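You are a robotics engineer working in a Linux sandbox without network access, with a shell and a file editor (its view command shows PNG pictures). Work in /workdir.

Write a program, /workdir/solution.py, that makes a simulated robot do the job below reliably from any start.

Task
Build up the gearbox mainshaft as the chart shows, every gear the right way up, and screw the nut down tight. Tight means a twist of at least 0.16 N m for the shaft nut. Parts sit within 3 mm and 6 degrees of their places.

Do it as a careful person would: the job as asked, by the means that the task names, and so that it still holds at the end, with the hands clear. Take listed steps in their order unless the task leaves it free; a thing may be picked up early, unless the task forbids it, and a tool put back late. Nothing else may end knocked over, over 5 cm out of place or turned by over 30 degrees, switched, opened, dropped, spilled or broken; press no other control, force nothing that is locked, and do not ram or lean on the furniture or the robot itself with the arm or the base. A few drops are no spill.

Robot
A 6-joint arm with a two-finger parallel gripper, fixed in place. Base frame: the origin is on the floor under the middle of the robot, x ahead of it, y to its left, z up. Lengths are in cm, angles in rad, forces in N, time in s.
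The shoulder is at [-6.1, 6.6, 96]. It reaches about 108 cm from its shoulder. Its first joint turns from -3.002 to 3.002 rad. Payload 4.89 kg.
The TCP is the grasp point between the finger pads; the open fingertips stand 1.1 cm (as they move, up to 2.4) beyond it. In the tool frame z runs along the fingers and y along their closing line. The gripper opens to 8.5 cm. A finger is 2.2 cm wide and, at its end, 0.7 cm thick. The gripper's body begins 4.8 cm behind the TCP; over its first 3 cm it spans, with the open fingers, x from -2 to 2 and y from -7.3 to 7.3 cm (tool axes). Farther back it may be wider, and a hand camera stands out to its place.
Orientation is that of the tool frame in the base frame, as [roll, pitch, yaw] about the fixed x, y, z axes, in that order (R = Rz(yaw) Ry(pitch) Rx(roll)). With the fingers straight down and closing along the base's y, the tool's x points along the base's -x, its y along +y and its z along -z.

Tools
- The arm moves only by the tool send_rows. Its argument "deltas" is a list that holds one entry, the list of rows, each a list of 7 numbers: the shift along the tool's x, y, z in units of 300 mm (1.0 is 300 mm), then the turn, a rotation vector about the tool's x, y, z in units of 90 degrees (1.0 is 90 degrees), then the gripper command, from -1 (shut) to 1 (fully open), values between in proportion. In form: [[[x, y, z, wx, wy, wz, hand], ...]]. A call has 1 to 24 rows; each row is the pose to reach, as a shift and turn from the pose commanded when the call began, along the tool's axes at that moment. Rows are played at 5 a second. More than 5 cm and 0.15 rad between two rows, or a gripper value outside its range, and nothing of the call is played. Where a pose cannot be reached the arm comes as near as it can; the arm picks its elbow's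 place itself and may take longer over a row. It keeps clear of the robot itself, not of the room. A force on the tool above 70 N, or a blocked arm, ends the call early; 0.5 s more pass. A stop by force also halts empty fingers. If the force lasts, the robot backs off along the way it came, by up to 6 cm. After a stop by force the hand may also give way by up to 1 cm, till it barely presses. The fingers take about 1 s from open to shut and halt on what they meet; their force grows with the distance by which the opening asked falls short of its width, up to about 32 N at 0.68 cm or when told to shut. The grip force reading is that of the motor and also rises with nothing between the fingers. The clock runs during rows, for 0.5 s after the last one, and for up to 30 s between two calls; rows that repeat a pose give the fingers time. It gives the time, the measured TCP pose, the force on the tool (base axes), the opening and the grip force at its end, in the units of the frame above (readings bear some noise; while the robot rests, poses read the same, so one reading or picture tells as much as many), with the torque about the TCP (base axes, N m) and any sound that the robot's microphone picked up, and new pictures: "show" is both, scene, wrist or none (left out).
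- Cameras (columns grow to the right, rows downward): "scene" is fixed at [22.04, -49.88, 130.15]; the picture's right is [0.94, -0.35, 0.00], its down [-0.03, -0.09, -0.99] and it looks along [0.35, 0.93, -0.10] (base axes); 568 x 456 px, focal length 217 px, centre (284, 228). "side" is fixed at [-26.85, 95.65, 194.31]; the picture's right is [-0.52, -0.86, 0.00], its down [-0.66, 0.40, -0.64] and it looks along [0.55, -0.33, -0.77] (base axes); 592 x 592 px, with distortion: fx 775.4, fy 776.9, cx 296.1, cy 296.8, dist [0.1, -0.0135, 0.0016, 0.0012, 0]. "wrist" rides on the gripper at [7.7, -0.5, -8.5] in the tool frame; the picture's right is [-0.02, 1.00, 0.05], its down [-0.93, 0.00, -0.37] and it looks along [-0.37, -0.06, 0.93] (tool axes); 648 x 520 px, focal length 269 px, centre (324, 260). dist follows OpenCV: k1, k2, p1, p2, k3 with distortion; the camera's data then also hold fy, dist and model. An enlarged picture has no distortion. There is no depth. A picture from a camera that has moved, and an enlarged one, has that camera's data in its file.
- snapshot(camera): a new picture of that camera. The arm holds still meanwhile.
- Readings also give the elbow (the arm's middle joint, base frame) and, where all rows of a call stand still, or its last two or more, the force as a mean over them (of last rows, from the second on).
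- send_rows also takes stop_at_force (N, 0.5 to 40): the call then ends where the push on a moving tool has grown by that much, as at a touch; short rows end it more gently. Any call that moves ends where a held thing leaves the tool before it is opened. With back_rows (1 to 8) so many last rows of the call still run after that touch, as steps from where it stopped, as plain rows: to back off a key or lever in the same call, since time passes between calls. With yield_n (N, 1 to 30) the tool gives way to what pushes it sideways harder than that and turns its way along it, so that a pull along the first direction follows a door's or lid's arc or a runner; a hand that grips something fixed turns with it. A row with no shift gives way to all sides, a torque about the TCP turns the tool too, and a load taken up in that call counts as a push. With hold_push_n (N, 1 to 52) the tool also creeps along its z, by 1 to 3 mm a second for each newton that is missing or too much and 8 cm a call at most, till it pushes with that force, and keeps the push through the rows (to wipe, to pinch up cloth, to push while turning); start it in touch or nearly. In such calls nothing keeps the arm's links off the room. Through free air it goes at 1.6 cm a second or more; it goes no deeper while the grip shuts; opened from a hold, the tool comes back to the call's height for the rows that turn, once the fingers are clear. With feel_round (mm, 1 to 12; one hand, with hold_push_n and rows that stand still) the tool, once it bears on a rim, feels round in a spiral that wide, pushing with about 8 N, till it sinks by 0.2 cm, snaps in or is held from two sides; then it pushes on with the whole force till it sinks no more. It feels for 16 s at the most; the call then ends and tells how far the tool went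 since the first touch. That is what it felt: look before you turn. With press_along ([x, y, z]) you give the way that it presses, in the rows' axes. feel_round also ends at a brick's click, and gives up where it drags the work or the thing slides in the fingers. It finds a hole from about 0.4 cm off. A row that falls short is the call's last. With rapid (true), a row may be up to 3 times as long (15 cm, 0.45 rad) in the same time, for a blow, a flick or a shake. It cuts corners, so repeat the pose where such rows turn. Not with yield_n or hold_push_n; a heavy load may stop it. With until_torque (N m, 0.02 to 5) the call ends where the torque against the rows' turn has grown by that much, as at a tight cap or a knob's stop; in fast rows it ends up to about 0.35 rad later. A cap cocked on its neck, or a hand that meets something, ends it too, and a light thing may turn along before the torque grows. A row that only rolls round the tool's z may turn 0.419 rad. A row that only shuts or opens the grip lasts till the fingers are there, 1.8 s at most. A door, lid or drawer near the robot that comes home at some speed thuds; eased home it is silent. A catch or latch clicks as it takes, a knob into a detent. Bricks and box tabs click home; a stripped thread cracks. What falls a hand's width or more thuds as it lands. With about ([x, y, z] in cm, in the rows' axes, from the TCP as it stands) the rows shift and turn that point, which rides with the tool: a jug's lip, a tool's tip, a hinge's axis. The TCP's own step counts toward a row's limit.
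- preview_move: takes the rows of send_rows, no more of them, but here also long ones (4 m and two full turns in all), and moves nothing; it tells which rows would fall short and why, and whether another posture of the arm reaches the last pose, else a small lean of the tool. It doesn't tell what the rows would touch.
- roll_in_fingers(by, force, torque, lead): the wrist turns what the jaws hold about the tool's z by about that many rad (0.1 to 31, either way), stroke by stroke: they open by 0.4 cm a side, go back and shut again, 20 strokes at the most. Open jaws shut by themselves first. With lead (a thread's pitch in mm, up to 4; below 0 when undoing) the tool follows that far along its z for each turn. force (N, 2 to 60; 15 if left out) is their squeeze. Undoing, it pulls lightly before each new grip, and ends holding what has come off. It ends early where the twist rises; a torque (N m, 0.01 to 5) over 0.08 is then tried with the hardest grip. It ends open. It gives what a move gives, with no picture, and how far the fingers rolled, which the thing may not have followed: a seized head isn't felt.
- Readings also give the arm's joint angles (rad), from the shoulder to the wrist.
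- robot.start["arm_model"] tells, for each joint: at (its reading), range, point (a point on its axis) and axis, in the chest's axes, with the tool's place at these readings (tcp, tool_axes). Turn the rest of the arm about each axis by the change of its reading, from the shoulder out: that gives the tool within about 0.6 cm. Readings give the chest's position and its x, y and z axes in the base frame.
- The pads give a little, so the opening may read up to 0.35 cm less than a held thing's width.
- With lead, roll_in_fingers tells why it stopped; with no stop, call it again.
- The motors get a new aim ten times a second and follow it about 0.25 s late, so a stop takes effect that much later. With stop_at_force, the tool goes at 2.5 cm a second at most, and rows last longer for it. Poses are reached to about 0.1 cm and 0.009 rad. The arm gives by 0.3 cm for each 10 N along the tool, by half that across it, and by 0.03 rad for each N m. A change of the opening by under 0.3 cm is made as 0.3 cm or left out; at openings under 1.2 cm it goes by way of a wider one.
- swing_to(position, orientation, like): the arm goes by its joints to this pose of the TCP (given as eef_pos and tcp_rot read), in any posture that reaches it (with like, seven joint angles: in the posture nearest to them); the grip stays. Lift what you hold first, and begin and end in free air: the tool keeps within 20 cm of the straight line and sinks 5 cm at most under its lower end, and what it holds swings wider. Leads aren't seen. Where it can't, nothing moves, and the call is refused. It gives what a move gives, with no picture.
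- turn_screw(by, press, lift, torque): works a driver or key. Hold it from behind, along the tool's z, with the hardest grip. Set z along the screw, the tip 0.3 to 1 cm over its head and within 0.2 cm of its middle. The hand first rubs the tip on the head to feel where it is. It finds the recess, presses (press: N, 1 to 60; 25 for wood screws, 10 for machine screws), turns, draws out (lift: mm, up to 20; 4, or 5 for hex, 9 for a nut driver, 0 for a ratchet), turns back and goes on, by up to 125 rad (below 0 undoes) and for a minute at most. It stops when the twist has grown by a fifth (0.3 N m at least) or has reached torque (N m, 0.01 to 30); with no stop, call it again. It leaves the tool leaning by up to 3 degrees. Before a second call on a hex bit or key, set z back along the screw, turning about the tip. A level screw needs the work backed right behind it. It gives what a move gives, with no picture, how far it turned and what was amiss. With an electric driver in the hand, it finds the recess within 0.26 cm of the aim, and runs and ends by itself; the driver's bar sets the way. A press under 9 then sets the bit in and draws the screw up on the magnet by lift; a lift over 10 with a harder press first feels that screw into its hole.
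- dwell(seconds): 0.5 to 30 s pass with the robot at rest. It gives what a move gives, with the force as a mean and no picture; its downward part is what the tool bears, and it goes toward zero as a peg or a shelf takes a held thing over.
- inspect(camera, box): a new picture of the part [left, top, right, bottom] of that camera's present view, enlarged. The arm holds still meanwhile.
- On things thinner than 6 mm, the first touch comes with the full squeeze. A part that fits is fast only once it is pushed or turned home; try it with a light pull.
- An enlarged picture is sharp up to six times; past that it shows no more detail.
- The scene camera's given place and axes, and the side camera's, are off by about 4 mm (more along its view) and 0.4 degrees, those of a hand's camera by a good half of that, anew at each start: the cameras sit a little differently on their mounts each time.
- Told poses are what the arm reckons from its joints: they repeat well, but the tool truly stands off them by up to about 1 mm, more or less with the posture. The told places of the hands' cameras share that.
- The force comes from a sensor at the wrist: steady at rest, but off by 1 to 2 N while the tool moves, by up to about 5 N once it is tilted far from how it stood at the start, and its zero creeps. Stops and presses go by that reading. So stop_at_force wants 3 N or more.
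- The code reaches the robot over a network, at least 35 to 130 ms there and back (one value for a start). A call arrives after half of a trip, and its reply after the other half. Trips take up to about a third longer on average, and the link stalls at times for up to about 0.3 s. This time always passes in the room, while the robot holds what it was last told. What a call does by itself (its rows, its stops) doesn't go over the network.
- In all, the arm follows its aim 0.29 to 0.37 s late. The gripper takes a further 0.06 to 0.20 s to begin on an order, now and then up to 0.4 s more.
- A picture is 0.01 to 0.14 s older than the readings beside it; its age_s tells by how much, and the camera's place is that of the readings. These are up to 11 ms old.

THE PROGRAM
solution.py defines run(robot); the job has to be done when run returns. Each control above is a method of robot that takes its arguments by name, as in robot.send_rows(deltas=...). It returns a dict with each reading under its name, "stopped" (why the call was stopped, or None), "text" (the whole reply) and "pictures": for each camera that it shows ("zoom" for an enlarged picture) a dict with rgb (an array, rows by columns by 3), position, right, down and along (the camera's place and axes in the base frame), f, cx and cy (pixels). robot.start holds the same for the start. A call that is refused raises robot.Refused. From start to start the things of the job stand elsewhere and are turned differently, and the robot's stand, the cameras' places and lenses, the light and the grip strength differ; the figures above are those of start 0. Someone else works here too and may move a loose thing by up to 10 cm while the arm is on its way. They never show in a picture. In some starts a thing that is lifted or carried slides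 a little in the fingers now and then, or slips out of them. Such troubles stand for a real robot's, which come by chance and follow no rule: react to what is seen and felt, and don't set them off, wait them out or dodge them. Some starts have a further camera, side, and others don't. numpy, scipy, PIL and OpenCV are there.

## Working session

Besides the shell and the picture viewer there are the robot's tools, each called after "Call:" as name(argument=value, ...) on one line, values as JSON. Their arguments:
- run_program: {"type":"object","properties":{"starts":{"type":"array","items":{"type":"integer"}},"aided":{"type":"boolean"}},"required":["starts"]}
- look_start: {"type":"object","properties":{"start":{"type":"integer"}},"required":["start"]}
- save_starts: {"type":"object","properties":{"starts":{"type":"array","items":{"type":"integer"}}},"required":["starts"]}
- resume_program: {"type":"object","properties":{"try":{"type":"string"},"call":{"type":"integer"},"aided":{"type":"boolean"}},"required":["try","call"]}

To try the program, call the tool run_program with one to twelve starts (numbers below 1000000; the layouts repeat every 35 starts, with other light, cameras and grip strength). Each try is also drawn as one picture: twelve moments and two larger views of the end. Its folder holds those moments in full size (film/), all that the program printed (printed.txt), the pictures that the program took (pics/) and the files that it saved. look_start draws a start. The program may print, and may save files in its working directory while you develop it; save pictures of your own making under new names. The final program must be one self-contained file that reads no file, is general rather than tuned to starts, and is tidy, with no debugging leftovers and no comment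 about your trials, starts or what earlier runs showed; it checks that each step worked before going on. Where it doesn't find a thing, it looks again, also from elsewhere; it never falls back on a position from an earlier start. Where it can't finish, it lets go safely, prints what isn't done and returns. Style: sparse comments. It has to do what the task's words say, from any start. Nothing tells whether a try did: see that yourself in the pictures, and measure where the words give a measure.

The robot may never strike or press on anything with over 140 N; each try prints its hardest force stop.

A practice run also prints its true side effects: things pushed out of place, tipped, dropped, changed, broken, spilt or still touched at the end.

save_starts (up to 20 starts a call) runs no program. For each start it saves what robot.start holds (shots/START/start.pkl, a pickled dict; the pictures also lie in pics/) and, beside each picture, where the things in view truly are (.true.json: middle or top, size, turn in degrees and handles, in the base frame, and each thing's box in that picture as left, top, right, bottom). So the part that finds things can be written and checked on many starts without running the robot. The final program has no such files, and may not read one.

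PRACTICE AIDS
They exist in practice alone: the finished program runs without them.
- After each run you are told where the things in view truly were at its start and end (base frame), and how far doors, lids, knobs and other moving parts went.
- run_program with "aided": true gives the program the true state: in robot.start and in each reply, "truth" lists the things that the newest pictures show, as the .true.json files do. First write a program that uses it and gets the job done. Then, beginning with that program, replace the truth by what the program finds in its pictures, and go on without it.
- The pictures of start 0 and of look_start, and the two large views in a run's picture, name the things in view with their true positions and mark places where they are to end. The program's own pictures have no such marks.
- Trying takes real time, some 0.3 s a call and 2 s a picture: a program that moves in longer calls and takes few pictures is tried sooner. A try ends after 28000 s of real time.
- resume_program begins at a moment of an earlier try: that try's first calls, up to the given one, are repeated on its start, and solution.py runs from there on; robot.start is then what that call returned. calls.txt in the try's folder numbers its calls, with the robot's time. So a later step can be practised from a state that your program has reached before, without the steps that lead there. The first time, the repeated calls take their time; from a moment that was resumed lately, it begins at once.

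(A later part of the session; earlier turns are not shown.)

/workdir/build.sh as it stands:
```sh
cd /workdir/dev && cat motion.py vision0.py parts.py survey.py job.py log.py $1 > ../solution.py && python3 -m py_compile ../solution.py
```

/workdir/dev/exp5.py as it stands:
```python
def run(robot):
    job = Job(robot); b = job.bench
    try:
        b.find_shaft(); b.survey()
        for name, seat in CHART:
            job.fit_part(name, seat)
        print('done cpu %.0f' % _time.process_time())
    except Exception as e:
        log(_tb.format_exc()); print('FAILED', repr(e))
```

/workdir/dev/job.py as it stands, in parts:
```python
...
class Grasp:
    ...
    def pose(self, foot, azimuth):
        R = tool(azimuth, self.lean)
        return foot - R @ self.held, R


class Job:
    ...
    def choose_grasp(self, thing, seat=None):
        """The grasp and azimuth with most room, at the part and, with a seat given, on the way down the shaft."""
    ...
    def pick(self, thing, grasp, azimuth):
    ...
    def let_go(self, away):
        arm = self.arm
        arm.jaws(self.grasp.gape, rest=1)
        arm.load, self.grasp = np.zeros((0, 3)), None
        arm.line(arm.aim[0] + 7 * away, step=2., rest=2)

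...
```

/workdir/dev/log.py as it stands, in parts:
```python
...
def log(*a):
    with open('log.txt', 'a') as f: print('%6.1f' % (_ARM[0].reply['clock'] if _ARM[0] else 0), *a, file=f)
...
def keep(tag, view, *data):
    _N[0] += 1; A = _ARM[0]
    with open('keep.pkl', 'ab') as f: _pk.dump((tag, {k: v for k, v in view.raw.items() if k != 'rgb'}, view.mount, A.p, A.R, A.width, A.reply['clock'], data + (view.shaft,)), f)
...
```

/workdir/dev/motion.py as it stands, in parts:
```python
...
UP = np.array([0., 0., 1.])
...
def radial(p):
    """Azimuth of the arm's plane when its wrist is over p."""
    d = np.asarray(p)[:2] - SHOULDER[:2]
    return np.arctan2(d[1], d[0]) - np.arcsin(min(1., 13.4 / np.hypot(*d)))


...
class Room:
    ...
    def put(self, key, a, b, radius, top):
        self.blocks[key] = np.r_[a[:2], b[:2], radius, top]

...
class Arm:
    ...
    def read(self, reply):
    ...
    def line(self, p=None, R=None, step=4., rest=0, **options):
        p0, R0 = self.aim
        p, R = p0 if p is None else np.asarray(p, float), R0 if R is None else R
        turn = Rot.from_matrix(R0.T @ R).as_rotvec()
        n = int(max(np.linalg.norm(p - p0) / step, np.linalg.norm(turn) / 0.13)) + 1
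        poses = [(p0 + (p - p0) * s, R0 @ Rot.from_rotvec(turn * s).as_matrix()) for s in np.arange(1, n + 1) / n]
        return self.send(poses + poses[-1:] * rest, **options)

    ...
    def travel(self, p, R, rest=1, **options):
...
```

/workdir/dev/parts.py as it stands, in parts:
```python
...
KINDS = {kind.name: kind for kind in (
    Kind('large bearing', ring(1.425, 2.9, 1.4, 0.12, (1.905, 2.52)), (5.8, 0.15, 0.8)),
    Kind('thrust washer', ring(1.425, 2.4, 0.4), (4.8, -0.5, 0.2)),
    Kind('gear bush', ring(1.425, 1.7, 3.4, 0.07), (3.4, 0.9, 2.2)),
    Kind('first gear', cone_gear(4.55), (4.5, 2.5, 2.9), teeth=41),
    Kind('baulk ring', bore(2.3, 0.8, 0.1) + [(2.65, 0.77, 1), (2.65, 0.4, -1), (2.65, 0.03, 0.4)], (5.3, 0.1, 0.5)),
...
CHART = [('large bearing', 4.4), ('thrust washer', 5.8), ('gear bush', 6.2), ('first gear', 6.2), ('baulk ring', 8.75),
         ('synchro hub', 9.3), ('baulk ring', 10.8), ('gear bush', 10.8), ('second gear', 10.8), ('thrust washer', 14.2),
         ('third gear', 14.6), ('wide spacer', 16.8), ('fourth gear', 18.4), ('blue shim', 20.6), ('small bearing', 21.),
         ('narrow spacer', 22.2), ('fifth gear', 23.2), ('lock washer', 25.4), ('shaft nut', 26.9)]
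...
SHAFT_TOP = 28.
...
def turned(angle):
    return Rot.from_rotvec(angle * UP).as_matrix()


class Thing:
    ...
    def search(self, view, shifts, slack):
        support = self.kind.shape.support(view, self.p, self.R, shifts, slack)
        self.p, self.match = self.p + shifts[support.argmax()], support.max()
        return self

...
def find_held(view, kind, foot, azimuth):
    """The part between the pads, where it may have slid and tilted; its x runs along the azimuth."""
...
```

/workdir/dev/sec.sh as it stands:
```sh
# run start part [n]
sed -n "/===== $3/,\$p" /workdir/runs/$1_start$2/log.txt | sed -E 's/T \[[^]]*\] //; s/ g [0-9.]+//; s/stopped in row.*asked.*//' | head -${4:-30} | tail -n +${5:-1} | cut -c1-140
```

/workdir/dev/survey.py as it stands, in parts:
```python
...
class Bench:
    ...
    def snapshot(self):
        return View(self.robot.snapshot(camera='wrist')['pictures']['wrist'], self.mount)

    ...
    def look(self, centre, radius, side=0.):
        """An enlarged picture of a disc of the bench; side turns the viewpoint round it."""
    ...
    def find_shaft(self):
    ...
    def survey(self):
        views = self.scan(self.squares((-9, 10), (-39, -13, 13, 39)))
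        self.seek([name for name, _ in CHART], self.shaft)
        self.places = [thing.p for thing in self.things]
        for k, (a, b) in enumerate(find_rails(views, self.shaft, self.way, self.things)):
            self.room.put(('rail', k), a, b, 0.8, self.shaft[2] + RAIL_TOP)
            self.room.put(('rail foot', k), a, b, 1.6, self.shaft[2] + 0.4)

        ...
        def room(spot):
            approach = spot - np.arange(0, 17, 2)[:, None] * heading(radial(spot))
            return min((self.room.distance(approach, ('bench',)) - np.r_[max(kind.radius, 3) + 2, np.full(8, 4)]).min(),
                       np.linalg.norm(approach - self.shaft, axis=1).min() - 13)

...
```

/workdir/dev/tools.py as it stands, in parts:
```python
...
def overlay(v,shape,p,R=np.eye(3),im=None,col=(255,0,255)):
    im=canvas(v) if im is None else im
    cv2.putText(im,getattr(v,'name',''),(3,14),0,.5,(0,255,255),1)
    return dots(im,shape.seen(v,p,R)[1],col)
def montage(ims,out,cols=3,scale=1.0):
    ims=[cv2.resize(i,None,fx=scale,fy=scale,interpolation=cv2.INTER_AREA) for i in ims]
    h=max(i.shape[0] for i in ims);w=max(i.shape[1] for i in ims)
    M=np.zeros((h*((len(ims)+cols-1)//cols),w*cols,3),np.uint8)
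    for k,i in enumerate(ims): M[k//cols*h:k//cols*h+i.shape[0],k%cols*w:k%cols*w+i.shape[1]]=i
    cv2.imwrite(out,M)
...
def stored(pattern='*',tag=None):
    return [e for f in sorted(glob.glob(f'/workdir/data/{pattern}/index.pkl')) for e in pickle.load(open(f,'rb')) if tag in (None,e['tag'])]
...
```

```bash
cd /workdir; ls data; cat > dev/bias.py <<'E'
for f in ('motion','vision0','parts','tools'): exec(open(f'/workdir/dev/{f}.py').read())
D={}
for f in sorted(glob.glob(f'/workdir/runs/{sys.argv[1]}_*/log.txt')):
    first=True
    for l in open(f):
        m=re.search(r'measure_shaft True \[(.*?)\]',l)
        if m: az=radial(np.array(eval(m[1])))
        m=re.search(r'===== (.*) ([\d.]+)$',l)
        if m: name=m[1]+m[2]; k=0
        m=re.search(r'grasp lean (\d+)',l)
        if m: lean=int(m[1])
        m=re.search(r'in hand \[(.*?)\] tilt ([-\d.]+) m ([\d.]+) true \[(.*?)\] tilt (\d+)',l)
        if m:
            k+=1
            if k<=2: D.setdefault(name,[]).append(np.r_[np.fromstring(m[1],sep=' ')-np.fromstring(m[4],sep=' ')@turned(az),float(m[2]),float(m[3]),lean,k])
for n,r in D.items():
    r=np.array(r); a=r[r[:,6]==r[:,6].max()]
    print(n.ljust(20),len(a),'mean',a[:,:6].mean(0),'sd',a[:,:4].std(0),'x',a[:,0])
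E
python3 dev/bias.py 012
```

```text
010_start0
010_start1
010_start27
010_start9
012_start0
012_start1
012_start2
012_start4
012_start5
012_start6
012_start7
012_start9
chart
large bearing4.4     8 mean [-0.   -0.04 -0.04 -0.08  0.8  44.5 ] sd [0.05 0.05 0.06 0.15] x [ 0.    0.07  0.01 -0.02 -0.11 -0.   -0.01  0.07]
thrust washer5.8     8 mean [ 0.04 -0.01 -0.04 -0.29  0.82 44.  ] sd [0.04 0.06 0.06 0.15] x [ 0.04 -0.01  0.07  0.08 -0.01  0.    0.03  0.09]
gear bush6.2         8 mean [ 0.01 -0.01 -0.08  0.24  0.83 44.25] sd [0.03 0.06 0.06 0.4 ] x [-0.01  0.04  0.    0.06 -0.04 -0.01 -0.    0.02]
first gear6.2        8 mean [ 0.02 -0.01 -0.08 -0.02  0.73 44.  ] sd [0.03 0.06 0.06 0.19] x [ 0.04  0.06  0.01  0.04  0.    0.02 -0.02 -0.02]
baulk ring8.75       8 mean [-0.   -0.02 -0.06 -0.09  0.84 44.25] sd [0.05 0.05 0.05 0.16] x [-0.01 -0.02  0.01 -0.01 -0.1   0.06  0.02  0.05]
synchro hub9.3       8 mean [ 0.01  0.01 -0.06  0.09  0.81 44.5 ] sd [0.04 0.06 0.04 0.25] x [-0.01  0.04  0.06  0.02 -0.1   0.01  0.05 -0.  ]
baulk ring10.8       7 mean [ 0.01 -0.03 -0.04  0.    0.84 44.  ] sd [0.04 0.05 0.03 0.15] x [ 0.04  0.06 -0.   -0.07  0.01 -0.02  0.05]
gear bush10.8        8 mean [ 0.05 -0.04 -0.08 -0.01  0.81 42.25] sd [0.05 0.05 0.05 0.44] x [ 0.03  0.1   0.06  0.12  0.04  0.05  0.04 -0.06]
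second gear10.8      15 mean [ 0.13 -0.03 -0.05 -0.25  0.77 44.4 ] sd [0.04 0.07 0.05 0.22] x [0.18 0.17 0.1  0.1  0.17 0.17 0.08 0.06 0.11 0.08 0.14 0.17 0.14 0.13 0.12]
thrust washer14.2    6 mean [ 0.07 -0.04 -0.05 -0.4   0.81 42.  ] sd [0.07 0.06 0.05 0.26] x [ 0.    0.15  0.08 -0.01  0.17  0.03]
third gear14.6       10 mean [ 0.13  0.01 -0.08  0.45  0.84 44.  ] sd [0.11 0.05 0.05 0.42] x [0.04 0.12 0.03 0.04 0.03 0.03 0.39 0.21 0.17 0.2 ]
wide spacer16.8      6 mean [ 0.05 -0.05 -0.06 -0.28  0.75 40.  ] sd [0.06 0.05 0.05 0.25] x [ 0.03  0.06  0.15 -0.02  0.09 -0.  ]
fourth gear18.4      6 mean [ 0.05 -0.02 -0.06 -0.1   0.85 35.  ] sd [0.03 0.04 0.05 0.27] x [0.06 0.03 0.08 0.03 0.1  0.03]
blue shim20.6        6 mean [ 0.07 -0.01 -0.09 -0.12  0.79 35.  ] sd [0.05 0.07 0.04 0.52] x [ 0.09  0.04  0.14  0.08 -0.02  0.06]
small bearing21.0    12 mean [ 0.05 -0.08 -0.06  0.02  0.85 35.  ] sd [0.03 0.07 0.04 0.2 ] x [ 0.    0.02  0.12  0.04  0.06  0.1   0.03  0.07  0.05 -0.    0.05  0.06]
narrow spacer22.2    1 mean [ 0.01 -0.03 -0.17 -0.8   0.85 15.  ] sd [0. 0. 0. 0.] x [0.01]
fifth gear23.2       2 mean [ 0.01  0.05 -0.05  0.    0.86  0.  ] sd [0.02 0.07 0.05 0.6 ] x [-0.01  0.04]
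lock washer25.4      1 mean [ 0.03 -0.04 -0.02 -0.3   0.9  15.  ] sd [0. 0. 0. 0.] x [0.03]
shaft nut26.9        1 mean [-0.05 -0.02  0.01 -0.3   0.75  0.  ] sd [0. 0. 0. 0.] x [-0.05]
```

```bash
cd /workdir; cat > /tmp/a.py <<'E'
for f in ('motion','vision0','parts','tools'): exec(open(f'/workdir/dev/{f}.py').read())
ims=[]
for run,name in (('012_start9','third gear'),('012_start1','third gear'),('012_start1','second gear'),('012_start9','fourth gear')):
    e=[e for e in stored(run,'hand') if e['data'][0]==name][0]
    v=EV(e); n,foot,az,v.shaft=e['data']; k=KINDS[n]
    t=find_held(v,k,foot,az); print((t.p-foot)@turned(az),t.match,(v.eye-foot)@turned(az))
    im=overlay(v,k.shape,foot,col=(0,255,0)); ims.append(overlay(v,k.shape,t.p,t.R,im))
montage(ims,'/tmp/m.png',2,1)
E
python3 /tmp/a.py
```

```text
[ 0.29  0.01 -0.01] 0.7858231184854337 [-12.16  -0.41   2.47]
[ 0.07 -0.01  0.  ] 0.8097006932829339 [-11.78   0.31   2.9 ]
[0.09 0.   0.09] 0.7740569257814799 [-11.6    0.26   2.77]
[-0.01 -0.    0.05] 0.7551526617170843 [-11.96  -0.44   4.6 ]
```

View /tmp/m.png

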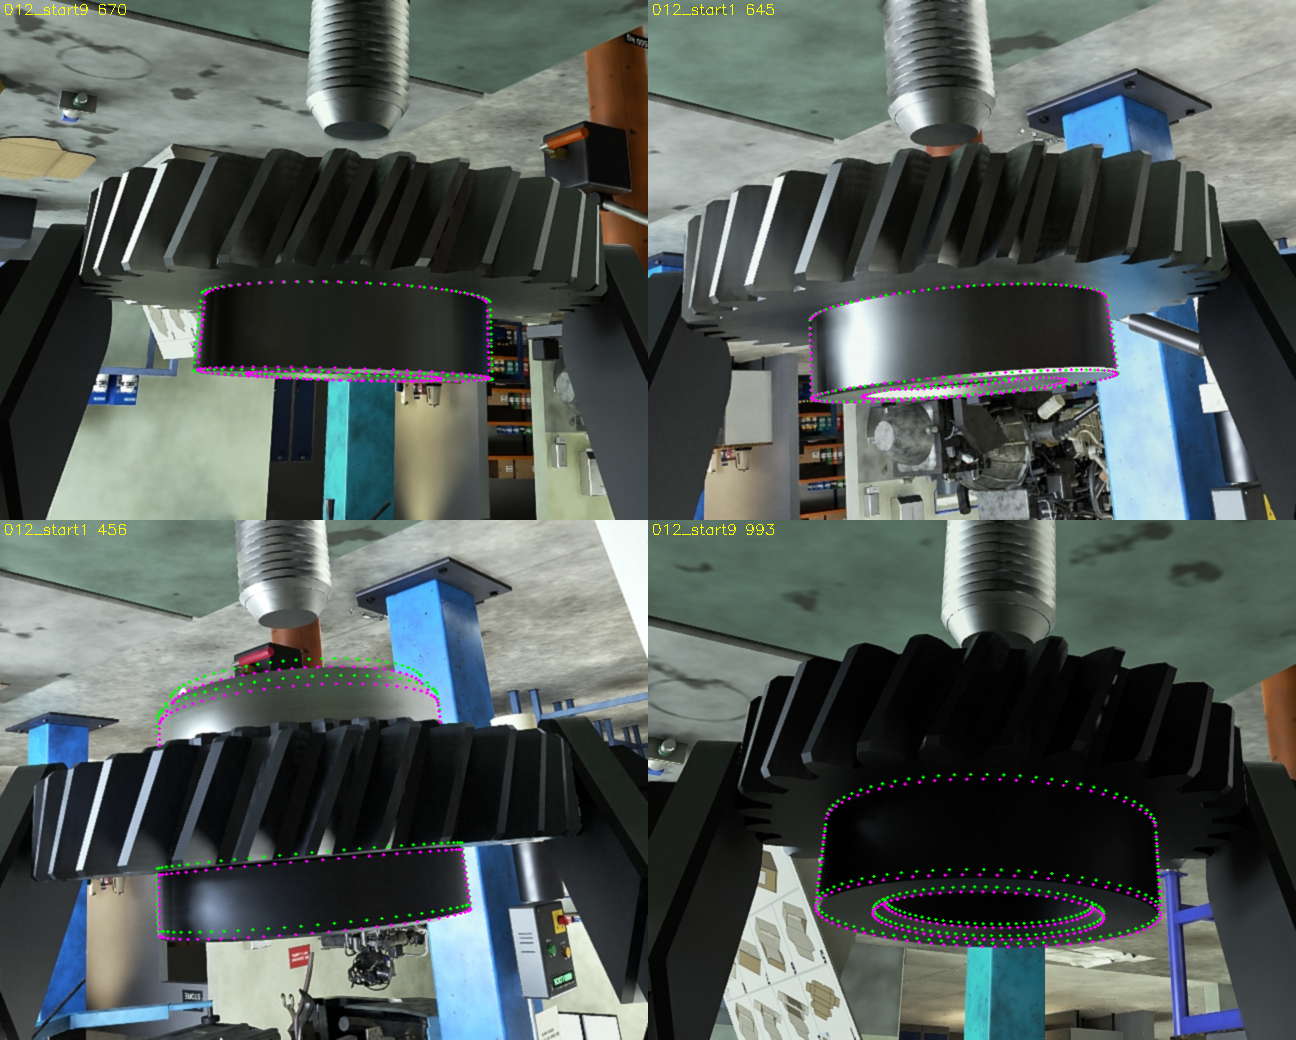

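```bash
cd /workdir; grep measure_shaft runs/012_start4/log.txt | cut -c1-80; sh dev/sec.sh 012 4 'small bearing' 24 | grep -v "down \[\|shut\|note\|look"; sh dev/sec.sh 012 4 'gear bush 10.8' 30 | grep -v "down \[\|shut\|note\|look"; sh dev/sec.sh 012 4 'blue shim' 20 | grep SEATED;  grep -A3 "STOP z 21.3" runs/012_start4/log.txt | head -1 | cut -c1-500
```

```text
  33.8 measure_shaft True [45.299, 63.247, 74.563] [0.6978, 0.7163, 0.0] [-0.111
 841.7 ===== small bearing 21.0
 841.7   grasp lean 35 turn -7 free 1.63 shaft 1.38 of 81
 854.1    lifted | F [ 1.9  1.7 -4.4] w 4.69
 858.3   in hand [-0.01  0.   -0.01] tilt 0.1 m 0.87 true [-0.17  0.04  0.11] tilt 0 
 864.1    sank z 22.59 off [ 0.08 -0.04] | F [ 1.6  2.1 -4.2] w 4.69
 864.1   in hand [ 0.01 -0.01  0.01] tilt 0.1 m 0.87 true [-0.18  0.02  0.14] tilt 0 
 866.7     probe +0.53 at +0.515 [-1.72 -0.93 -1.02]
 868.5     probe -0.53 at -0.368 [ 3.39 -0.42 -0.53]
 868.5   felt 0.074 play 0.442 of 0.425
 873.4    STOP z 21.34 off [ 0.   -0.03] | F [ 2.4  1.8 -4. ] w 4.69 
 873.4   in hand [-0.01  0.03  0.02] tilt 0.0 m 0.87 true [-0.17  0.11  0.1 ] tilt 0 
 875.8      pressed z 21.35 off [-0.01  0.01] | F [ 1.6  1.2 -0.8] w 4.69
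 878.6    STOP z 21.35 off [0. 0.] | F [ 1.8  1.7 -4.3] w 4.69 
 878.6   in hand [-0.01  0.    0.01] tilt 0.1 m 0.88 true [-0.14  0.1   0.08] tilt 0 
 881.0      pressed z 21.37 off [-0.01  0.  ] | F [ 1.9  1.6 -0.5] w 4.69
 883.9    STOP z 21.37 off [-0.01  0.  ] | F [ 1.8  1.4 -4.5] w 4.69 
 883.9   in hand [-0.   -0.   -0.01] tilt 0.1 m 0.87 true [-0.13  0.11  0.07] tilt 0 
 886.4      pressed z 21.35 off [-0. -0.] | F [ 1.8  1.6 -0.5] w 4.69
 889.2    STOP z 21.35 off [-0.01  0.  ] | F [ 2.   1.4 -4.4] w 4.69 
 889.2   in hand [ 0.01 -0.    0.01] tilt 0.0 m 0.86 true [-0.13  0.11  0.09] tilt 0 
 891.5      pressed z 21.35 off [ 0.01 -0.  ] | F [ 1.9  1.6 -0.4] w 4.69
 392.6 ===== gear bush 10.8
 392.6   grasp lean 44 turn 21 free 1.51 shaft 1.67 of 78
 405.1    lifted | F [-0.5  1.5 -7.1] w 3.39
 410.9   in hand [0.06 0.02 0.14] tilt -0.0 m 0.87 true [-0.13  0.07  0.27] tilt 0 
 419.4    sank z 15.21 off [ 0.23 -0.05] | F [ 3.   2.2 -4.9] w 3.39
 419.4   in hand [ 0.02  0.01 -0.04] tilt 1.0 m 0.84 true [-0.08  0.02  0.13] tilt 0 
 421.6     probe +0.33 at +0.301 [-5.57  0.31 -0.37]
 423.2     probe -0.33 at -0.090 [-0.91  0.31 -1.12]
 424.5     probe -0.43 at -0.168 [ 0.3   0.16 -1.19]
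 425.7     probe -0.53 at -0.174 [ 2.91  0.47 -2.08]
 425.7   felt 0.063 play 0.237 of 0.225
 429.7    STOP z 14.35 off [ 0.17 -0.02] | F [ 1.5  1.4 -5.3] w 3.39 
 429.7   in hand [-0.03 -0.02  0.01] tilt 0.5 m 0.86 true [-0.16 -0.01  0.08] tilt 0 
 431.8      pressed z 14.24 off [ 0.08 -0.01] | F [ 0.6  0.1 -3. ] w 3.39
 434.3    STOP z 14.37 off [ 0.08 -0.02] | F [ 1.7  1.7 -5.2] w 3.39 
 434.3   in hand [ 0.   -0.    0.02] tilt 0.4 m 0.86 true [-0.07  0.11  0.06] tilt 1 
 436.2      pressed z 14.39 off [ 0.08 -0.02] | F [-0.1 -0.2 -1.5] w 3.39
 438.6    STOP z 14.44 off [ 0.06 -0.  ] | F [-0.4 -1.4 -5.4] w 3.39 
 438.6   in hand [ 0.01 -0.02 -0.02] tilt 0.6 m 0.86 true [-0.11  0.06  0.1 ] tilt 1 
 440.7      pressed z 14.41 off [ 0.06 -0.  ] | F [-0.7 -1.  -1.4] w 3.39
 443.0    STOP z 14.44 off [0.02 0.03] | F [-0.6 -0.6 -5.4] w 3.39 
 443.0   in hand [ 0. -0.  0.] tilt 0.6 m 0.87 true [-0.1   0.03  0.1 ] tilt 1 
 445.2      pressed z 14.42 off [0.   0.01] | F [-3.7 -1.8 -1.6] w 3.39
 447.8    STOP z 14.44 off [0.01 0.01] | F [-0.5 -1.  -4.6] w 3.39 
 447.8   in hand [ 0.01  0.01 -0.  ] tilt 0.6 m 0.86 true [-0.1   0.04  0.09] tilt 1 
 449.9      pressed z 14.43 off [0.01 0.02] | F [-4.  -1.5 -1. ] w 3.39
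 452.4    STOP z 14.44 off [0.   0.01] | F [-0.8 -1.1 -4.7] w 3.39 
 841.7   SEATED [-0.01  0.04  0.01] m 0.80 [(0.01, 0.8), (0.13, 0.57), (0.55, 0.17), (0.88, 0.12)] true [-0.1   0.15  0.14] tilt 0
 873.4    STOP z 21.34 off [ 0.   -0.03] | F [ 2.4  1.8 -4. ] T [0.14, 0.0, 0.08] w 4.69 g 37.4 stopped in row 16: the force on the tool changed by as much as was asked; the commanded pose now lies on the row's line, as far along as the tool got
```

```bash
cd /workdir; cat > /tmp/a.py <<'E'
for f in ('motion','vision0','parts','tools'): exec(open(f'/workdir/dev/{f}.py').read())
ims=[]
for run,name,j in (('012_start4','small bearing',2),('012_start4','gear bush',5)):
    e=[e for e in stored(run,'hand') if e['data'][0]==name][j]
    v=EV(e); n,foot,az,v.shaft=e['data']; k=KINDS[n]
    ims.append(overlay(v,k.shape,foot,col=(0,255,0)))
montage(ims,'/tmp/m.png',2,1)
E
python3 /tmp/a.py
```

```text
(no output)
```

View /tmp/m.png

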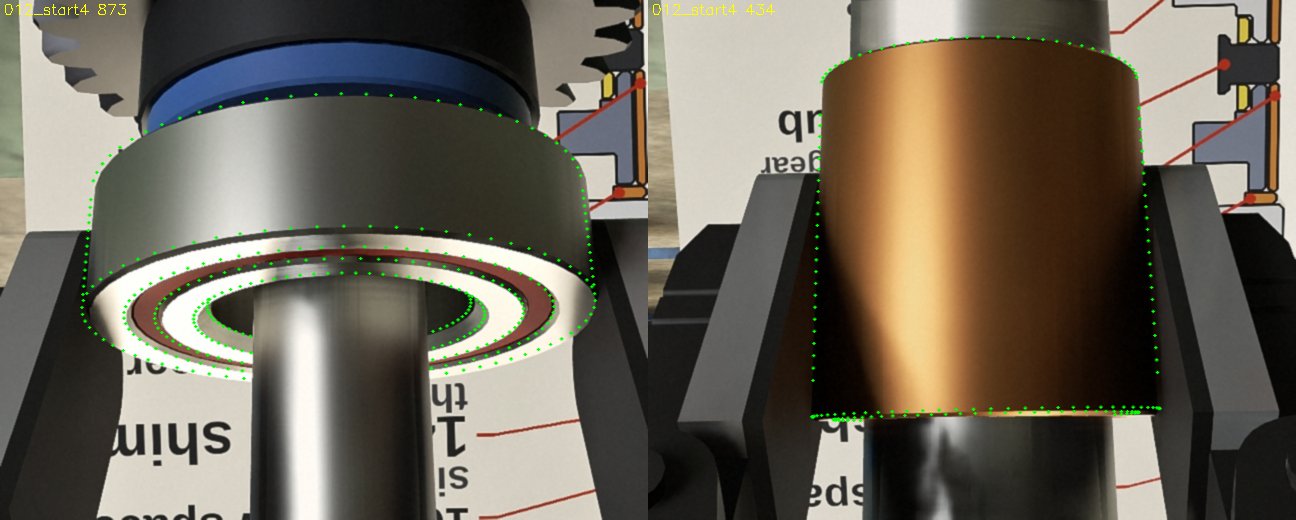

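```bash
cd /workdir; cat > /tmp/a.py <<'E'
for f in ('motion','vision0','parts','tools'): exec(open(f'/workdir/dev/{f}.py').read())
for s in (4,5,1,2):
  prev=None
  for l in open(f'/workdir/runs/012_start{s}/log.txt'):
    m=re.search(r'measure_shaft True \[(.*?)\]',l)
    if m: az=radial(np.array(eval(m[1])))
    m=re.search(r'===== (.*) ([\d.]+)$',l)
    if m: name=m[1]; k=0
    m=re.search(r'(STOP|pressed) z ([\d.]+).*F \[(.*?)\] T (\[.*?\])',l)
    if m:
        F,T=np.fromstring(m[3],sep=' ')@turned(az),np.array(eval(m[4]))@turned(az)*100
        if m[1]=='pressed' and name!='second gear' and k<3: k+=1; print(s,name,m[2],'dF',F-prev[0],'dT',T-prev[1])
        prev=F,T
E
python3 /tmp/a.py
```

```text
4 gear bush 14.24 dF [-1.57 -0.21  2.3 ] dT [1.82 8.41 4.  ]
4 gear bush 14.39 dF [-2.62  0.06  3.7 ] dT [-0.73 14.19 -2.  ]
4 gear bush 14.41 dF [0.09 0.49 4.  ] dT [ 2.84 14.73  0.  ]
4 gear bush 14.00 dF [-0.64 -0.04  0.3 ] dT [ 2.69 -2.96  4.  ]
4 gear bush 14.11 dF [ 0.35 -0.09  0.8 ] dT [2.96 2.69 3.  ]
4 wide spacer 17.09 dF [ 0.31 -2.42  0.9 ] dT [-6.39 -0.4  -3.  ]
4 fourth gear 21.41 dF [0.5  0.05 1.  ] dT [1.76 6.99 1.  ]
4 small bearing 21.35 dF [-0.98  0.19  3.2 ] dT [-4.03  4.44 -3.  ]
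4 small bearing 21.37 dF [-0.01 -0.14  3.8 ] dT [ 1.41 -0.07 -3.  ]
4 small bearing 21.35 dF [0.15 0.13 4.  ] dT [1.08 7.73 1.  ]
4 small bearing 21.35 dF [2.41 0.02 3.  ] dT [ 1.07 -7.13 -1.  ]
4 small bearing 21.34 dF [3.05 0.21 3.  ] dT [-0.21 -4.24  3.  ]
4 small bearing 21.34 dF [2.56 0.16 3.2 ] dT [ 0.4  -6.39  3.  ]
4 small bearing 21.35 dF [2.71 0.43 2.9 ] dT [ 0.6  -2.15  0.  ]
4 small bearing 21.34 dF [2.7  0.29 3.1 ] dT [-1.55 -2.76  0.  ]
4 small bearing 21.34 dF [2.85 0.43 2.7 ] dT [-0.6   2.15  0.  ]
4 small bearing 21.37 dF [2.42 0.17 2.6 ] dT [4.31 1.21 2.  ]
4 small bearing 21.36 dF [2.56 0.16 3.3 ] dT [-1.48 -1.34  1.  ]
4 small bearing 21.35 dF [2.27 0.17 2.7 ] dT [ 5.24 -8.75  2.  ]
4 small bearing 21.34 dF [2.35 0.38 3.1 ] dT [-2.96 -2.69  0.  ]
4 small bearing 21.31 dF [2.63 0.23 2.5 ] dT [-0.95 -4.91  1.  ]
4 small bearing 21.32 dF [-0.28  0.01  3.5 ] dT [-1.95  3.63 -2.  ]
4 small bearing 21.36 dF [2.35 0.24 2.7 ] dT [-2.36 -4.84 -1.  ]
4 small bearing 21.35 dF [2.64 0.37 2.6 ] dT [-2.15 -0.6   0.  ]
4 small bearing 21.34 dF [-0.63  0.1   3.5 ] dT [-3.1  -5.51  0.  ]
4 small bearing 21.35 dF [2.14 0.32 2.7 ] dT [-3.03 -4.1  -3.  ]
4 small bearing 21.37 dF [-0.42  0.16  3.4 ] dT [-2.69  2.96  2.  ]
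4 small bearing 21.36 dF [2.21 0.25 2.1 ] dT [-3.03 -4.1  -1.  ]
5 synchro hub 13.70 dF [-0.36 -0.63  0.5 ] dT [-1.39  4.25  1.  ]
5 third gear 21.34 dF [-0.63  0.78  0.2 ] dT [ -9.89   1.47 -11.  ]
5 fourth gear 21.40 dF [ 0.21 -0.07 -0.9 ] dT [-0.63 13.44  1.  ]
5 fourth gear 21.40 dF [ 0.35 -0.36  0.4 ] dT [4.98 4.92 3.  ]
5 small bearing 21.34 dF [-0.93 -1.06  1.  ] dT [-10.59   2.18  -6.  ]
5 narrow spacer 24.88 dF [ 2.47 -0.65  1.9 ] dT [  1.35 -11.32  -1.  ]
1 third gear 21.14 dF [2.23 1.42 0.1 ] dT [ 3.26 -4.83  0.  ]
1 third gear 16.66 dF [3.07 0.66 0.7 ] dT [ -0.47 -10.04  -2.  ]
2 large bearing 13.99 dF [-0.37  0.35 -0.1 ] dT [2.1 3.4 1. ]
2 small bearing 21.34 dF [-0.96 -0.23  0.5 ] dT [ 4.9  -5.38  4.  ]
```

```bash
cd /workdir; cat > dev/exp7.py <<'E'

def all_truth(robot):
    T = {}
    for cam in ('scene', 'side', 'wrist'):
        if cam in robot.start['pictures']:
            for t in robot.snapshot(camera=cam).get('truth', []): T[t['name'], tuple(t['centre'])] = t
    return list(T.values())

def drop(job, robot, rng, thing, seat):
    arm, b = job.arm, job.bench
    plan = job.choose_grasp(thing, seat) or job.choose_grasp(thing)
    if not plan: return None
    job.pick(thing, *plan)
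    send = robot.send_rows
    state = dict(k=None)
    def patched(deltas, **o):
        rows = deltas[0]
        if state['k'] is None:
            state['k'] = k = int(rng.integers(0, max(len(rows) - 3, 1)))
            state['at'] = arm.aim[0] + arm.aim[1] @ np.array(rows[k][:3]) * 30
        else: k = 0
        for r in rows[k:]: r[6] = 1.
        return send(deltas=[rows], **o)
    robot.send_rows = patched
    try: arm.travel(*job.grasp.pose(b.shaft + (SHAFT_TOP + 2.5) * UP, radial(b.shaft)))
    finally: robot.send_rows = send
    arm.opening = 8.5; arm.load, job.grasp = np.zeros((0, 3)), None
    arm.line(rest=8)
    return state['at']

def run(robot):
    job = Job(robot); b = job.bench
    try:
        b.find_shaft(); b.survey()
        rng = np.random.default_rng(int(abs(b.shaft[0]) * 1000))
        seats = dict(CHART[::-1])
        for k in rng.permutation(len(b.things)).tolist()[:0] or [b.things[i] for i in rng.permutation(len(b.things))[:14]]:
            thing = k; kind = thing.kind
            log('=====', kind.name, 0)
            try:
                at = drop(job, robot, rng, thing, seats[kind.name])
            except (Setback, Blocked) as e:
                log('setback', e)
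                if job.grasp: job.let_go(UP)
                continue
            if at is None: continue
            centre = np.r_[at[:2], b.shaft[2]]
            view = b.look(centre, 16, 0.7)
            T = list(_TRUTH[0])
            def mine(T): return [t for t in T if t['name'] == kind.name and all(np.hypot(*(np.array(t['centre']) - o)[:2]) > 0.5 for o in [o.p for o in b.things if o.kind is kind] + [o for n, o in job.__dict__.setdefault('down', []) if n == kind.name])]
            known = [(o.kind.name, o.p, o.R) for o in b.things]
            if view: keep('scan', view, kind.name, centre, T, known)
            t = mine(T) or mine(all_truth(robot))
            if not t:
                log('DROP', kind.name, 'from %.0f' % (at[2] - b.shaft[2]), 'unseen'); continue
            t = t[0]; c = np.array(t['centre']); job.down.append((kind.name, c))
            log('DROP', kind.name, 'from %.0f went %.1f z %.2f tilt %s shaft %.0f' % (at[2] - b.shaft[2], np.hypot(*(c - at)[:2]), c[2] - b.shaft[2] - kind.height / 2, t.get('tilt'), np.hypot(*(c - b.shaft)[:2])))
            if c[2] < b.shaft[2] - 5: continue
            b.room.put(('down', len(job.down)), c, c, kind.radius + 0.3, c[2] + (kind.radius if t.get('tilt') else kind.height / 2))
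            for side in (0.7, -0.7):
                view = b.look(np.r_[c[:2] + rng.normal(0, .5, 2), b.shaft[2]], 5.2, side)
                if view: keep('close', view, kind.name, c, list(_TRUTH[0]), known)
        print('done cpu %.0f' % _time.process_time())
    except Exception as e:
        log(_tb.format_exc()); print('FAILED', repr(e))
E
sh build.sh exp7.py; mkdir -p data/drops012; for s in 0 7; do cp runs/012_start$s/log.txt data/drops012/log$s.txt; done; grep -B3 -A3 "lost at" runs/012_start[0167]/log.txt | grep "lost at" | cut -c1-150; df -h /workdir | tail -1
```

```text
runs/012_start0/log.txt: 192.6    lost at [ 54.19  54.35 104.27] now true [  0.61   8.15 -30.47] tilt 90
runs/012_start0/log.txt: 295.9    lost at [ 64.53  49.51 104.36] now true [ 11.47 -15.91 -29.86] tilt 15
runs/012_start1/log.txt: 623.0    lost at [ 70.95  20.67 104.5 ] now true [  0.25   4.03 -30.5 ] tilt 0
runs/012_start1/log.txt: 691.5    lost at [ 73.49 -12.25  73.97] now true [0.01 0.05 0.03] tilt 0
runs/012_start6/log.txt: 371.6    lost at [61.61 54.01 93.12] now true [ -2.91   3.29 -18.82] tilt 0
runs/012_start7/log.txt: 201.8    lost at [26.99 82.98 81.41] now true [-0.09  0.02 -6.41] tilt 0
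runs/012_start7/log.txt: 464.9    lost at [52.13 41.24 93.14] now true [ -5.23  10.96 -10.64] tilt 0
/dev/vda        252G  3.3G   78G   4% /
```

Call:
run_program(starts=[10,11,12,13,14,17,18,19], aided=true)

```text
start 10: the program ran to its end; ended at 523 s after 266 calls; force stops 0; side effects: ms spacer long on the floor; ms third was dropped, not set down; ms first was dropped, not set down; ms fourth was dropped, not set down; ms bush0 was dropped, not set down; ms bush1 was dropped, not set down; picture: runs/013_start10/film.png
truly, at the start (base frame, cm): large bearing middle [55.5, 55.5, 74.6], turned 63.0 degrees; thrust washer middle [12.9, 80.9, 75.3], turned -58.0 degrees; gear bush middle [13.4, 94.4, 75.6], turned 120.0 degrees; first gear middle [63.2, 46.4, 75.5], turned 147.0 degrees; baulk ring middle [69.6, 37.0, 74.3], turned -62.0 degrees; synchro hub middle [22.8, 56.2, 74.8], turned 134.0 degrees; baulk ring middle [35.0, 35.5, 74.3], turned 35.0 degrees; gear bush middle [47.7, 61.4, 75.6], turned 105.0 degrees; second gear middle [52.1, 33.0, 75.5], turned -152.0 degrees; thrust washer middle [18.6, 84.7, 75.3], turned -58.0 degrees; third gear middle [22.8, 73.9, 75.0], turned -59.0 degrees; wide spacer middle [29.3, 52.0, 74.7], turned 155.0 degrees; fourth gear middle [30.6, 63.1, 75.0], turned -86.0 degrees; blue shim middle [23.3, 86.9, 75.3], turned -61.0 degrees; small bearing middle [37.3, 80.8, 74.5], turned 173.0 degrees; narrow spacer middle [40.2, 68.7, 74.4], turned 153.0 degrees
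truly, at the end (base frame, cm): large bearing middle [55.6, 55.5, 74.6], turned 66.0 degrees; thrust washer middle [49.1, 64.5, 74.1], turned -112.0 degrees; gear bush middle [22.8, 93.6, 75.6], turned 100.0 degrees; first gear middle [61.4, 51.4, 75.7], turned 134.0 degrees; baulk ring middle [49.6, 51.6, 74.8], turned -12.0 degrees; synchro hub middle [32.5, 55.7, 75.5], turned 176.0 degrees; baulk ring middle [35.0, 35.5, 74.3], turned 35.0 degrees; gear bush middle [56.4, 55.6, 76.8], turned -11.0 degrees; second gear middle [52.1, 33.0, 75.5], turned -152.0 degrees; thrust washer middle [18.6, 84.7, 75.3], turned -58.0 degrees; third gear middle [33.6, 69.3, 75.0], turned -96.0 degrees; fourth gear middle [34.6, 63.2, 75.6], turned -41.0 degrees; blue shim middle [26.4, 85.2, 74.3], turned -72.0 degrees; small bearing middle [36.2, 77.9, 74.5], turned 176.0 degrees; narrow spacer middle [40.2, 68.7, 74.4], turned 153.0 degrees; fifth gear middle [45.4, 42.6, 75.0], turned 71.0 degrees
done cpu 69

start 11: the program ran to its end; ended at 574 s after 285 calls; force stops 0; side effects: ms second on the floor; ms synchro was dropped, not set down; ms bush1 was dropped, not set down; ms second was dropped, not set down; ms fifth was dropped, not set down; picture: runs/013_start11/film.png
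truly, at the start (base frame, cm): large bearing middle [43.1, 55.2, 75.4], turned 134.0 degrees; thrust washer middle [21.9, 79.6, 76.1], turned -49.0 degrees; gear bush middle [52.4, 45.0, 76.4], turned 53.0 degrees; first gear middle [39.0, 70.7, 76.4], turned -42.0 degrees; baulk ring middle [65.8, 63.3, 75.1], turned -126.0 degrees; synchro hub middle [44.2, 82.3, 75.6], turned -52.0 degrees; baulk ring middle [23.3, 96.6, 75.1], turned 44.0 degrees; gear bush middle [71.1, 55.6, 76.4], turned -65.0 degrees; second gear middle [32.0, 61.2, 76.4], turned -63.0 degrees; thrust washer middle [27.5, 84.1, 76.1], turned -44.0 degrees; third gear middle [29.5, 72.0, 75.8], turned 66.0 degrees; wide spacer middle [48.6, 37.1, 75.5], turned 167.0 degrees; fourth gear middle [79.4, 37.2, 75.8], turned -126.0 degrees; blue shim middle [33.5, 89.6, 76.1], turned -51.0 degrees; small bearing middle [60.5, 31.7, 75.3], turned -105.0 degrees; narrow spacer middle [44.1, 40.8, 75.2], turned -70.0 degrees
truly, at the end (base frame, cm): large bearing middle [42.7, 55.6, 75.4], turned 132.0 degrees; thrust washer middle [40.6, 70.1, 78.2], turned -49.0 degrees; gear bush middle [57.2, 37.9, 76.4], turned 53.0 degrees; first gear middle [39.0, 70.7, 76.4], turned -42.0 degrees; baulk ring middle [65.0, 63.4, 75.1], turned -125.0 degrees; synchro hub middle [49.9, 75.9, 75.6], turned -48.0 degrees; gear bush middle [51.1, 88.0, 76.4], turned -16.0 degrees; second gear middle [10.0, 31.4, 2.4], turned -29.0 degrees; thrust washer middle [27.5, 84.1, 76.1], turned -44.0 degrees; third gear middle [29.5, 72.0, 75.8], turned 66.0 degrees; wide spacer middle [64.3, 38.4, 75.5], turned -110.0 degrees; fourth gear middle [79.4, 37.2, 75.8], turned -126.0 degrees; small bearing middle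 [60.5, 31.7, 75.3], turned -105.0 degrees; narrow spacer middle [43.9, 43.9, 75.2], turned 95.0 degrees; fifth gear middle [45.1, 68.8, 77.0], turned 169.0 degrees; lock washer middle [72.7, 29.9, 76.1], turned -51.0 degrees
done cpu 113

start 12: the program ran to its end; ended at 362 s after 210 calls; force stops 0; side effects: ms spacer short on the floor; picture: runs/013_start12/film.png
truly, at the start (base frame, cm): large bearing middle [75.0, 44.5, 75.2], turned -144.0 degrees; thrust washer middle [24.7, 78.3, 75.9], turned -59.0 degrees; gear bush middle [47.4, 68.2, 76.2], turned -48.0 degrees; first gear middle [40.2, 48.7, 76.2], turned -28.0 degrees; baulk ring middle [25.2, 90.1, 74.9], turned 18.0 degrees; synchro hub middle [75.8, 32.1, 75.4], turned -98.0 degrees; baulk ring middle [51.8, 32.8, 74.9], turned 100.0 degrees; gear bush middle [57.4, 75.3, 76.2], turned -122.0 degrees; second gear middle [61.1, 42.1, 76.2], turned -148.0 degrees; thrust washer middle [30.4, 81.1, 75.9], turned -59.0 degrees; third gear middle [37.8, 62.5, 75.6], turned -74.0 degrees; wide spacer middle [56.6, 23.0, 75.3], turned 122.0 degrees; fourth gear middle [65.0, 31.3, 75.6], turned -169.0 degrees; blue shim middle [38.0, 86.2, 75.9], turned -59.0 degrees; small bearing middle [60.5, 56.4, 75.1], turned 42.0 degrees; narrow spacer middle [59.2, 18.5, 75.0], turned 34.0 degrees
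truly, at the end (base frame, cm): 
done cpu 58

start 13: the program ran to its end; ended at 414 s after 240 calls; force stops 0; side effects: ms fourth was dropped, not set down; ms synchro was dropped, not set down; ms bearing small was dropped, not set down; ms fifth was dropped, not set down; ms bush1 was dropped, not set down; picture: runs/013_start13/film.png
truly, at the start (base frame, cm): large bearing middle [46.8, 63.5, 75.6], turned -158.0 degrees; thrust washer middle [46.4, 74.2, 76.3], turned -75.0 degrees; gear bush middle [52.8, 37.2, 76.6], turned 65.0 degrees; first gear middle [54.4, 52.7, 76.6], turned -50.0 degrees; baulk ring middle [64.6, 1.3, 75.3], turned 146.0 degrees; synchro hub middle [68.1, 70.1, 75.8], turned -90.0 degrees; baulk ring middle [64.6, 55.2, 75.3], turned -150.0 degrees; gear bush middle [52.7, 87.8, 76.6], turned 76.0 degrees; second gear middle [64.3, 28.0, 76.6], turned -130.0 degrees; thrust washer middle [54.2, 75.8, 76.3], turned -76.0 degrees; third gear middle [81.9, 13.4, 76.0], turned -33.0 degrees; wide spacer middle [52.7, 31.7, 75.7], turned -141.0 degrees; fourth gear middle [87.6, 32.2, 76.0], turned 67.0 degrees; blue shim middle [61.8, 78.0, 76.3], turned -75.0 degrees; small bearing middle [78.6, 38.4, 75.5], turned -12.0 degrees; narrow spacer middle [76.2, 31.6, 75.4], turned -142.0 degrees
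truly, at the end (base frame, cm): large bearing middle [47.6, 63.3, 75.6], turned -155.0 degrees; thrust washer middle [54.3, 68.5, 75.1], turned -73.0 degrees; gear bush middle [58.0, 33.8, 76.6], turned 67.0 degrees; first gear middle [54.4, 52.7, 76.6], turned -50.0 degrees; baulk ring middle [70.2, 27.8, 77.6], turned 179.0 degrees; synchro hub middle [69.2, 54.8, 75.8], turned 147.0 degrees; baulk ring middle [74.2, 48.3, 75.3], turned -62.0 degrees; gear bush middle [68.3, 71.4, 76.6], turned 104.0 degrees; second gear middle [64.3, 28.0, 76.6], turned -130.0 degrees; thrust washer middle [54.2, 75.8, 76.3], turned -76.0 degrees; third gear middle [81.9, 13.4, 76.0], turned -33.0 degrees; wide spacer middle [57.6, 37.1, 76.5], turned 54.0 degrees; fourth gear middle [79.7, 37.7, 76.0], turned 58.0 degrees; blue shim middle [67.2, 66.4, 75.1], turned 99.0 degrees; small bearing middle [74.1, 41.0, 76.0], turned 178.0 degrees; narrow spacer middle [73.8, 47.5, 75.4], turned -165.0 degrees
done cpu 59

start 14: the program ran to its end; ended at 203 s after 139 calls; force stops 9, the hardest at 90 N; side effects: none; picture: runs/013_start14/film.png
truly, at the start (base frame, cm): large bearing middle [78.8, 37.4, 74.5], turned 133.0 degrees; thrust washer middle [35.3, 74.8, 75.2], turned -57.0 degrees; gear bush middle [59.4, 22.4, 75.5], turned 39.0 degrees; first gear middle [55.5, 32.5, 75.5], turned -73.0 degrees; baulk ring middle [40.2, 29.5, 74.2], turned 75.0 degrees; synchro hub middle [32.0, 48.6, 74.7], turned -82.0 degrees; baulk ring middle [57.7, 52.7, 74.2], turned 32.0 degrees; gear bush middle [50.9, 57.3, 75.5], turned -120.0 degrees; second gear middle [40.5, 51.0, 75.5], turned 159.0 degrees; thrust washer middle [30.2, 71.5, 75.2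], turned -59.0 degrees; third gear middle [36.1, 64.3, 74.9], turned -83.0 degrees; wide spacer middle [76.8, 22.2, 74.6], turned -110.0 degrees; fourth gear middle [35.2, 38.7, 74.9], turned -167.0 degrees; blue shim middle [20.9, 66.6, 75.2], turned -59.0 degrees; small bearing middle [70.6, 26.6, 74.4], turned -124.0 degrees; narrow spacer middle [56.3, 8.5, 74.3], turned 38.0 degrees
truly, at the end (base frame, cm): large bearing middle [78.8, 37.4, 74.5], turned 133.0 degrees; thrust washer middle [35.3, 74.8, 75.2], turned -57.0 degrees; gear bush middle [59.4, 22.4, 75.5], turned 39.0 degrees; first gear middle [55.5, 32.5, 75.5], turned -73.0 degrees; baulk ring middle [40.2, 29.5, 74.2], turned 75.0 degrees; synchro hub middle [32.0, 48.6, 74.7], turned -82.0 degrees; baulk ring middle [57.7, 52.7, 74.2], turned 32.0 degrees; gear bush middle [50.9, 57.3, 75.5], turned -120.0 degrees; second gear middle [40.5, 51.0, 75.5], turned 159.0 degrees; thrust washer middle [30.2, 71.5, 75.2], turned -59.0 degrees; third gear middle [36.1, 64.3, 74.9], turned -83.0 degrees; wide spacer middle [76.8, 22.2, 74.6], turned -110.0 degrees; fourth gear middle [35.2, 38.7, 74.9], turned -167.0 degrees; blue shim middle [20.9, 66.6, 75.2], turned -59.0 degrees; small bearing middle [70.6, 26.6, 74.4], turned -124.0 degrees; narrow spacer middle [56.3, 8.5, 74.3], turned 38.0 degrees
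FAILED Trouble('the shaft was not found')

start 17: the program ran to its end; ended at 380 s after 236 calls; force stops 0; side effects: ms bush0 on the floor; ms second was dropped, not set down; ms fifth was dropped, not set down; ms bearing small was dropped, not set down; ms bush0 was dropped, not set down; ms fourth was dropped, not set down; picture: runs/013_start17/film.png
truly, at the start (base frame, cm): large bearing middle [20.2, 72.0, 74.4], turned -61.0 degrees; thrust washer middle [14.0, 77.1, 75.1], turned -45.0 degrees; gear bush middle [18.2, 66.1, 75.4], turned -41.0 degrees; first gear middle [36.6, 66.6, 75.4], turned -60.0 degrees; baulk ring middle [39.2, 51.5, 74.2], turned -134.0 degrees; synchro hub middle [28.2, 58.8, 74.6], turned 45.0 degrees; baulk ring middle [45.9, 75.1, 74.2], turned 103.0 degrees; gear bush middle [76.3, 48.4, 75.4], turned 20.0 degrees; second gear middle [52.8, 37.1, 75.4], turned 54.0 degrees; thrust washer middle [18.7, 81.5, 75.1], turned -46.0 degrees; third gear middle [61.0, 51.3, 74.8], turned 105.0 degrees; wide spacer middle [54.4, 22.2, 74.5], turned 2.0 degrees; fourth gear middle [71.9, 58.0, 74.8], turned -12.0 degrees; blue shim middle [23.7, 85.2, 75.1], turned -55.0 degrees; small bearing middle [51.8, 67.7, 74.3], turned -5.0 degrees; narrow spacer middle [34.0, 45.0, 74.2], turned 115.0 degrees
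truly, at the end (base frame, cm): 
done cpu 57

start 18: the program ran to its end; ended at 469 s after 255 calls; force stops 0; side effects: ms spacer short on the floor; picture: runs/013_start18/film.png
truly, at the start (base frame, cm): large bearing middle [33.4, 55.9, 75.3], turned -103.0 degrees; thrust washer middle [37.4, 72.0, 76.0], turned -77.0 degrees; gear bush middle [42.4, 56.7, 76.3], turned -168.0 degrees; first gear middle [67.4, 31.0, 76.3], turned -66.0 degrees; baulk ring middle [79.2, 32.3, 75.0], turned -164.0 degrees; synchro hub middle [69.5, 17.0, 75.5], turned -58.0 degrees; baulk ring middle [59.4, -3.8, 75.0], turned -33.0 degrees; gear bush middle [44.5, 33.0, 76.3], turned 144.0 degrees; second gear middle [87.0, 28.7, 76.3], turned -76.0 degrees; thrust washer middle [45.2, 73.7, 76.0], turned -77.0 degrees; third gear middle [53.5, 51.7, 75.7], turned -101.0 degrees; wide spacer middle [43.8, 21.1, 75.4], turned 131.0 degrees; fourth gear middle [43.8, 47.8, 75.7], turned -4.0 degrees; blue shim middle [52.5, 75.4, 76.0], turned -77.0 degrees; small bearing middle [51.1, 61.7, 75.2], turned -16.0 degrees; narrow spacer middle [37.1, 41.3, 75.1], turned 98.0 degrees
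truly, at the end (base frame, cm): 
done cpu 78

start 19: the program ran to its end; ended at 413 s after 236 calls; force stops 0; side effects: ms third was dropped, not set down; ms bearing big was dropped, not set down; ms first was dropped, not set down; ms synchro was dropped, not set down; ms bearing small was dropped, not set down; ms fourth was dropped, not set down; picture: runs/013_start19/film.png
truly, at the start (base frame, cm): large bearing middle [65.9, 59.0, 74.1], turned 127.0 degrees; thrust washer middle [3.5, 82.5, 74.8], turned -40.0 degrees; gear bush middle [35.6, 44.9, 75.1], turned -134.0 degrees; first gear middle [26.6, 72.6, 75.0], turned 61.0 degrees; baulk ring middle [27.7, 56.0, 73.8], turned -128.0 degrees; synchro hub middle [8.2, 71.7, 74.3], turned -88.0 degrees; baulk ring middle [23.9, 84.7, 73.8], turned -52.0 degrees; gear bush middle [51.8, 69.2, 75.1], turned 32.0 degrees; second gear middle [45.6, 51.6, 75.0], turned -170.0 degrees; thrust washer middle [10.1, 88.7, 74.8], turned -45.0 degrees; third gear middle [54.4, 57.1, 74.5], turned 0.0 degrees; wide spacer middle [40.7, 73.6, 74.2], turned -148.0 degrees; fourth gear middle [30.9, 80.9, 74.5], turned 3.0 degrees; blue shim middle [14.1, 93.5, 74.8], turned -44.0 degrees; small bearing middle [21.1, 62.5, 74.0], turned -72.0 degrees; narrow spacer middle [53.7, 28.8, 73.9], turned -51.0 degrees
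truly, at the end (base frame, cm): 
done cpu 64
```

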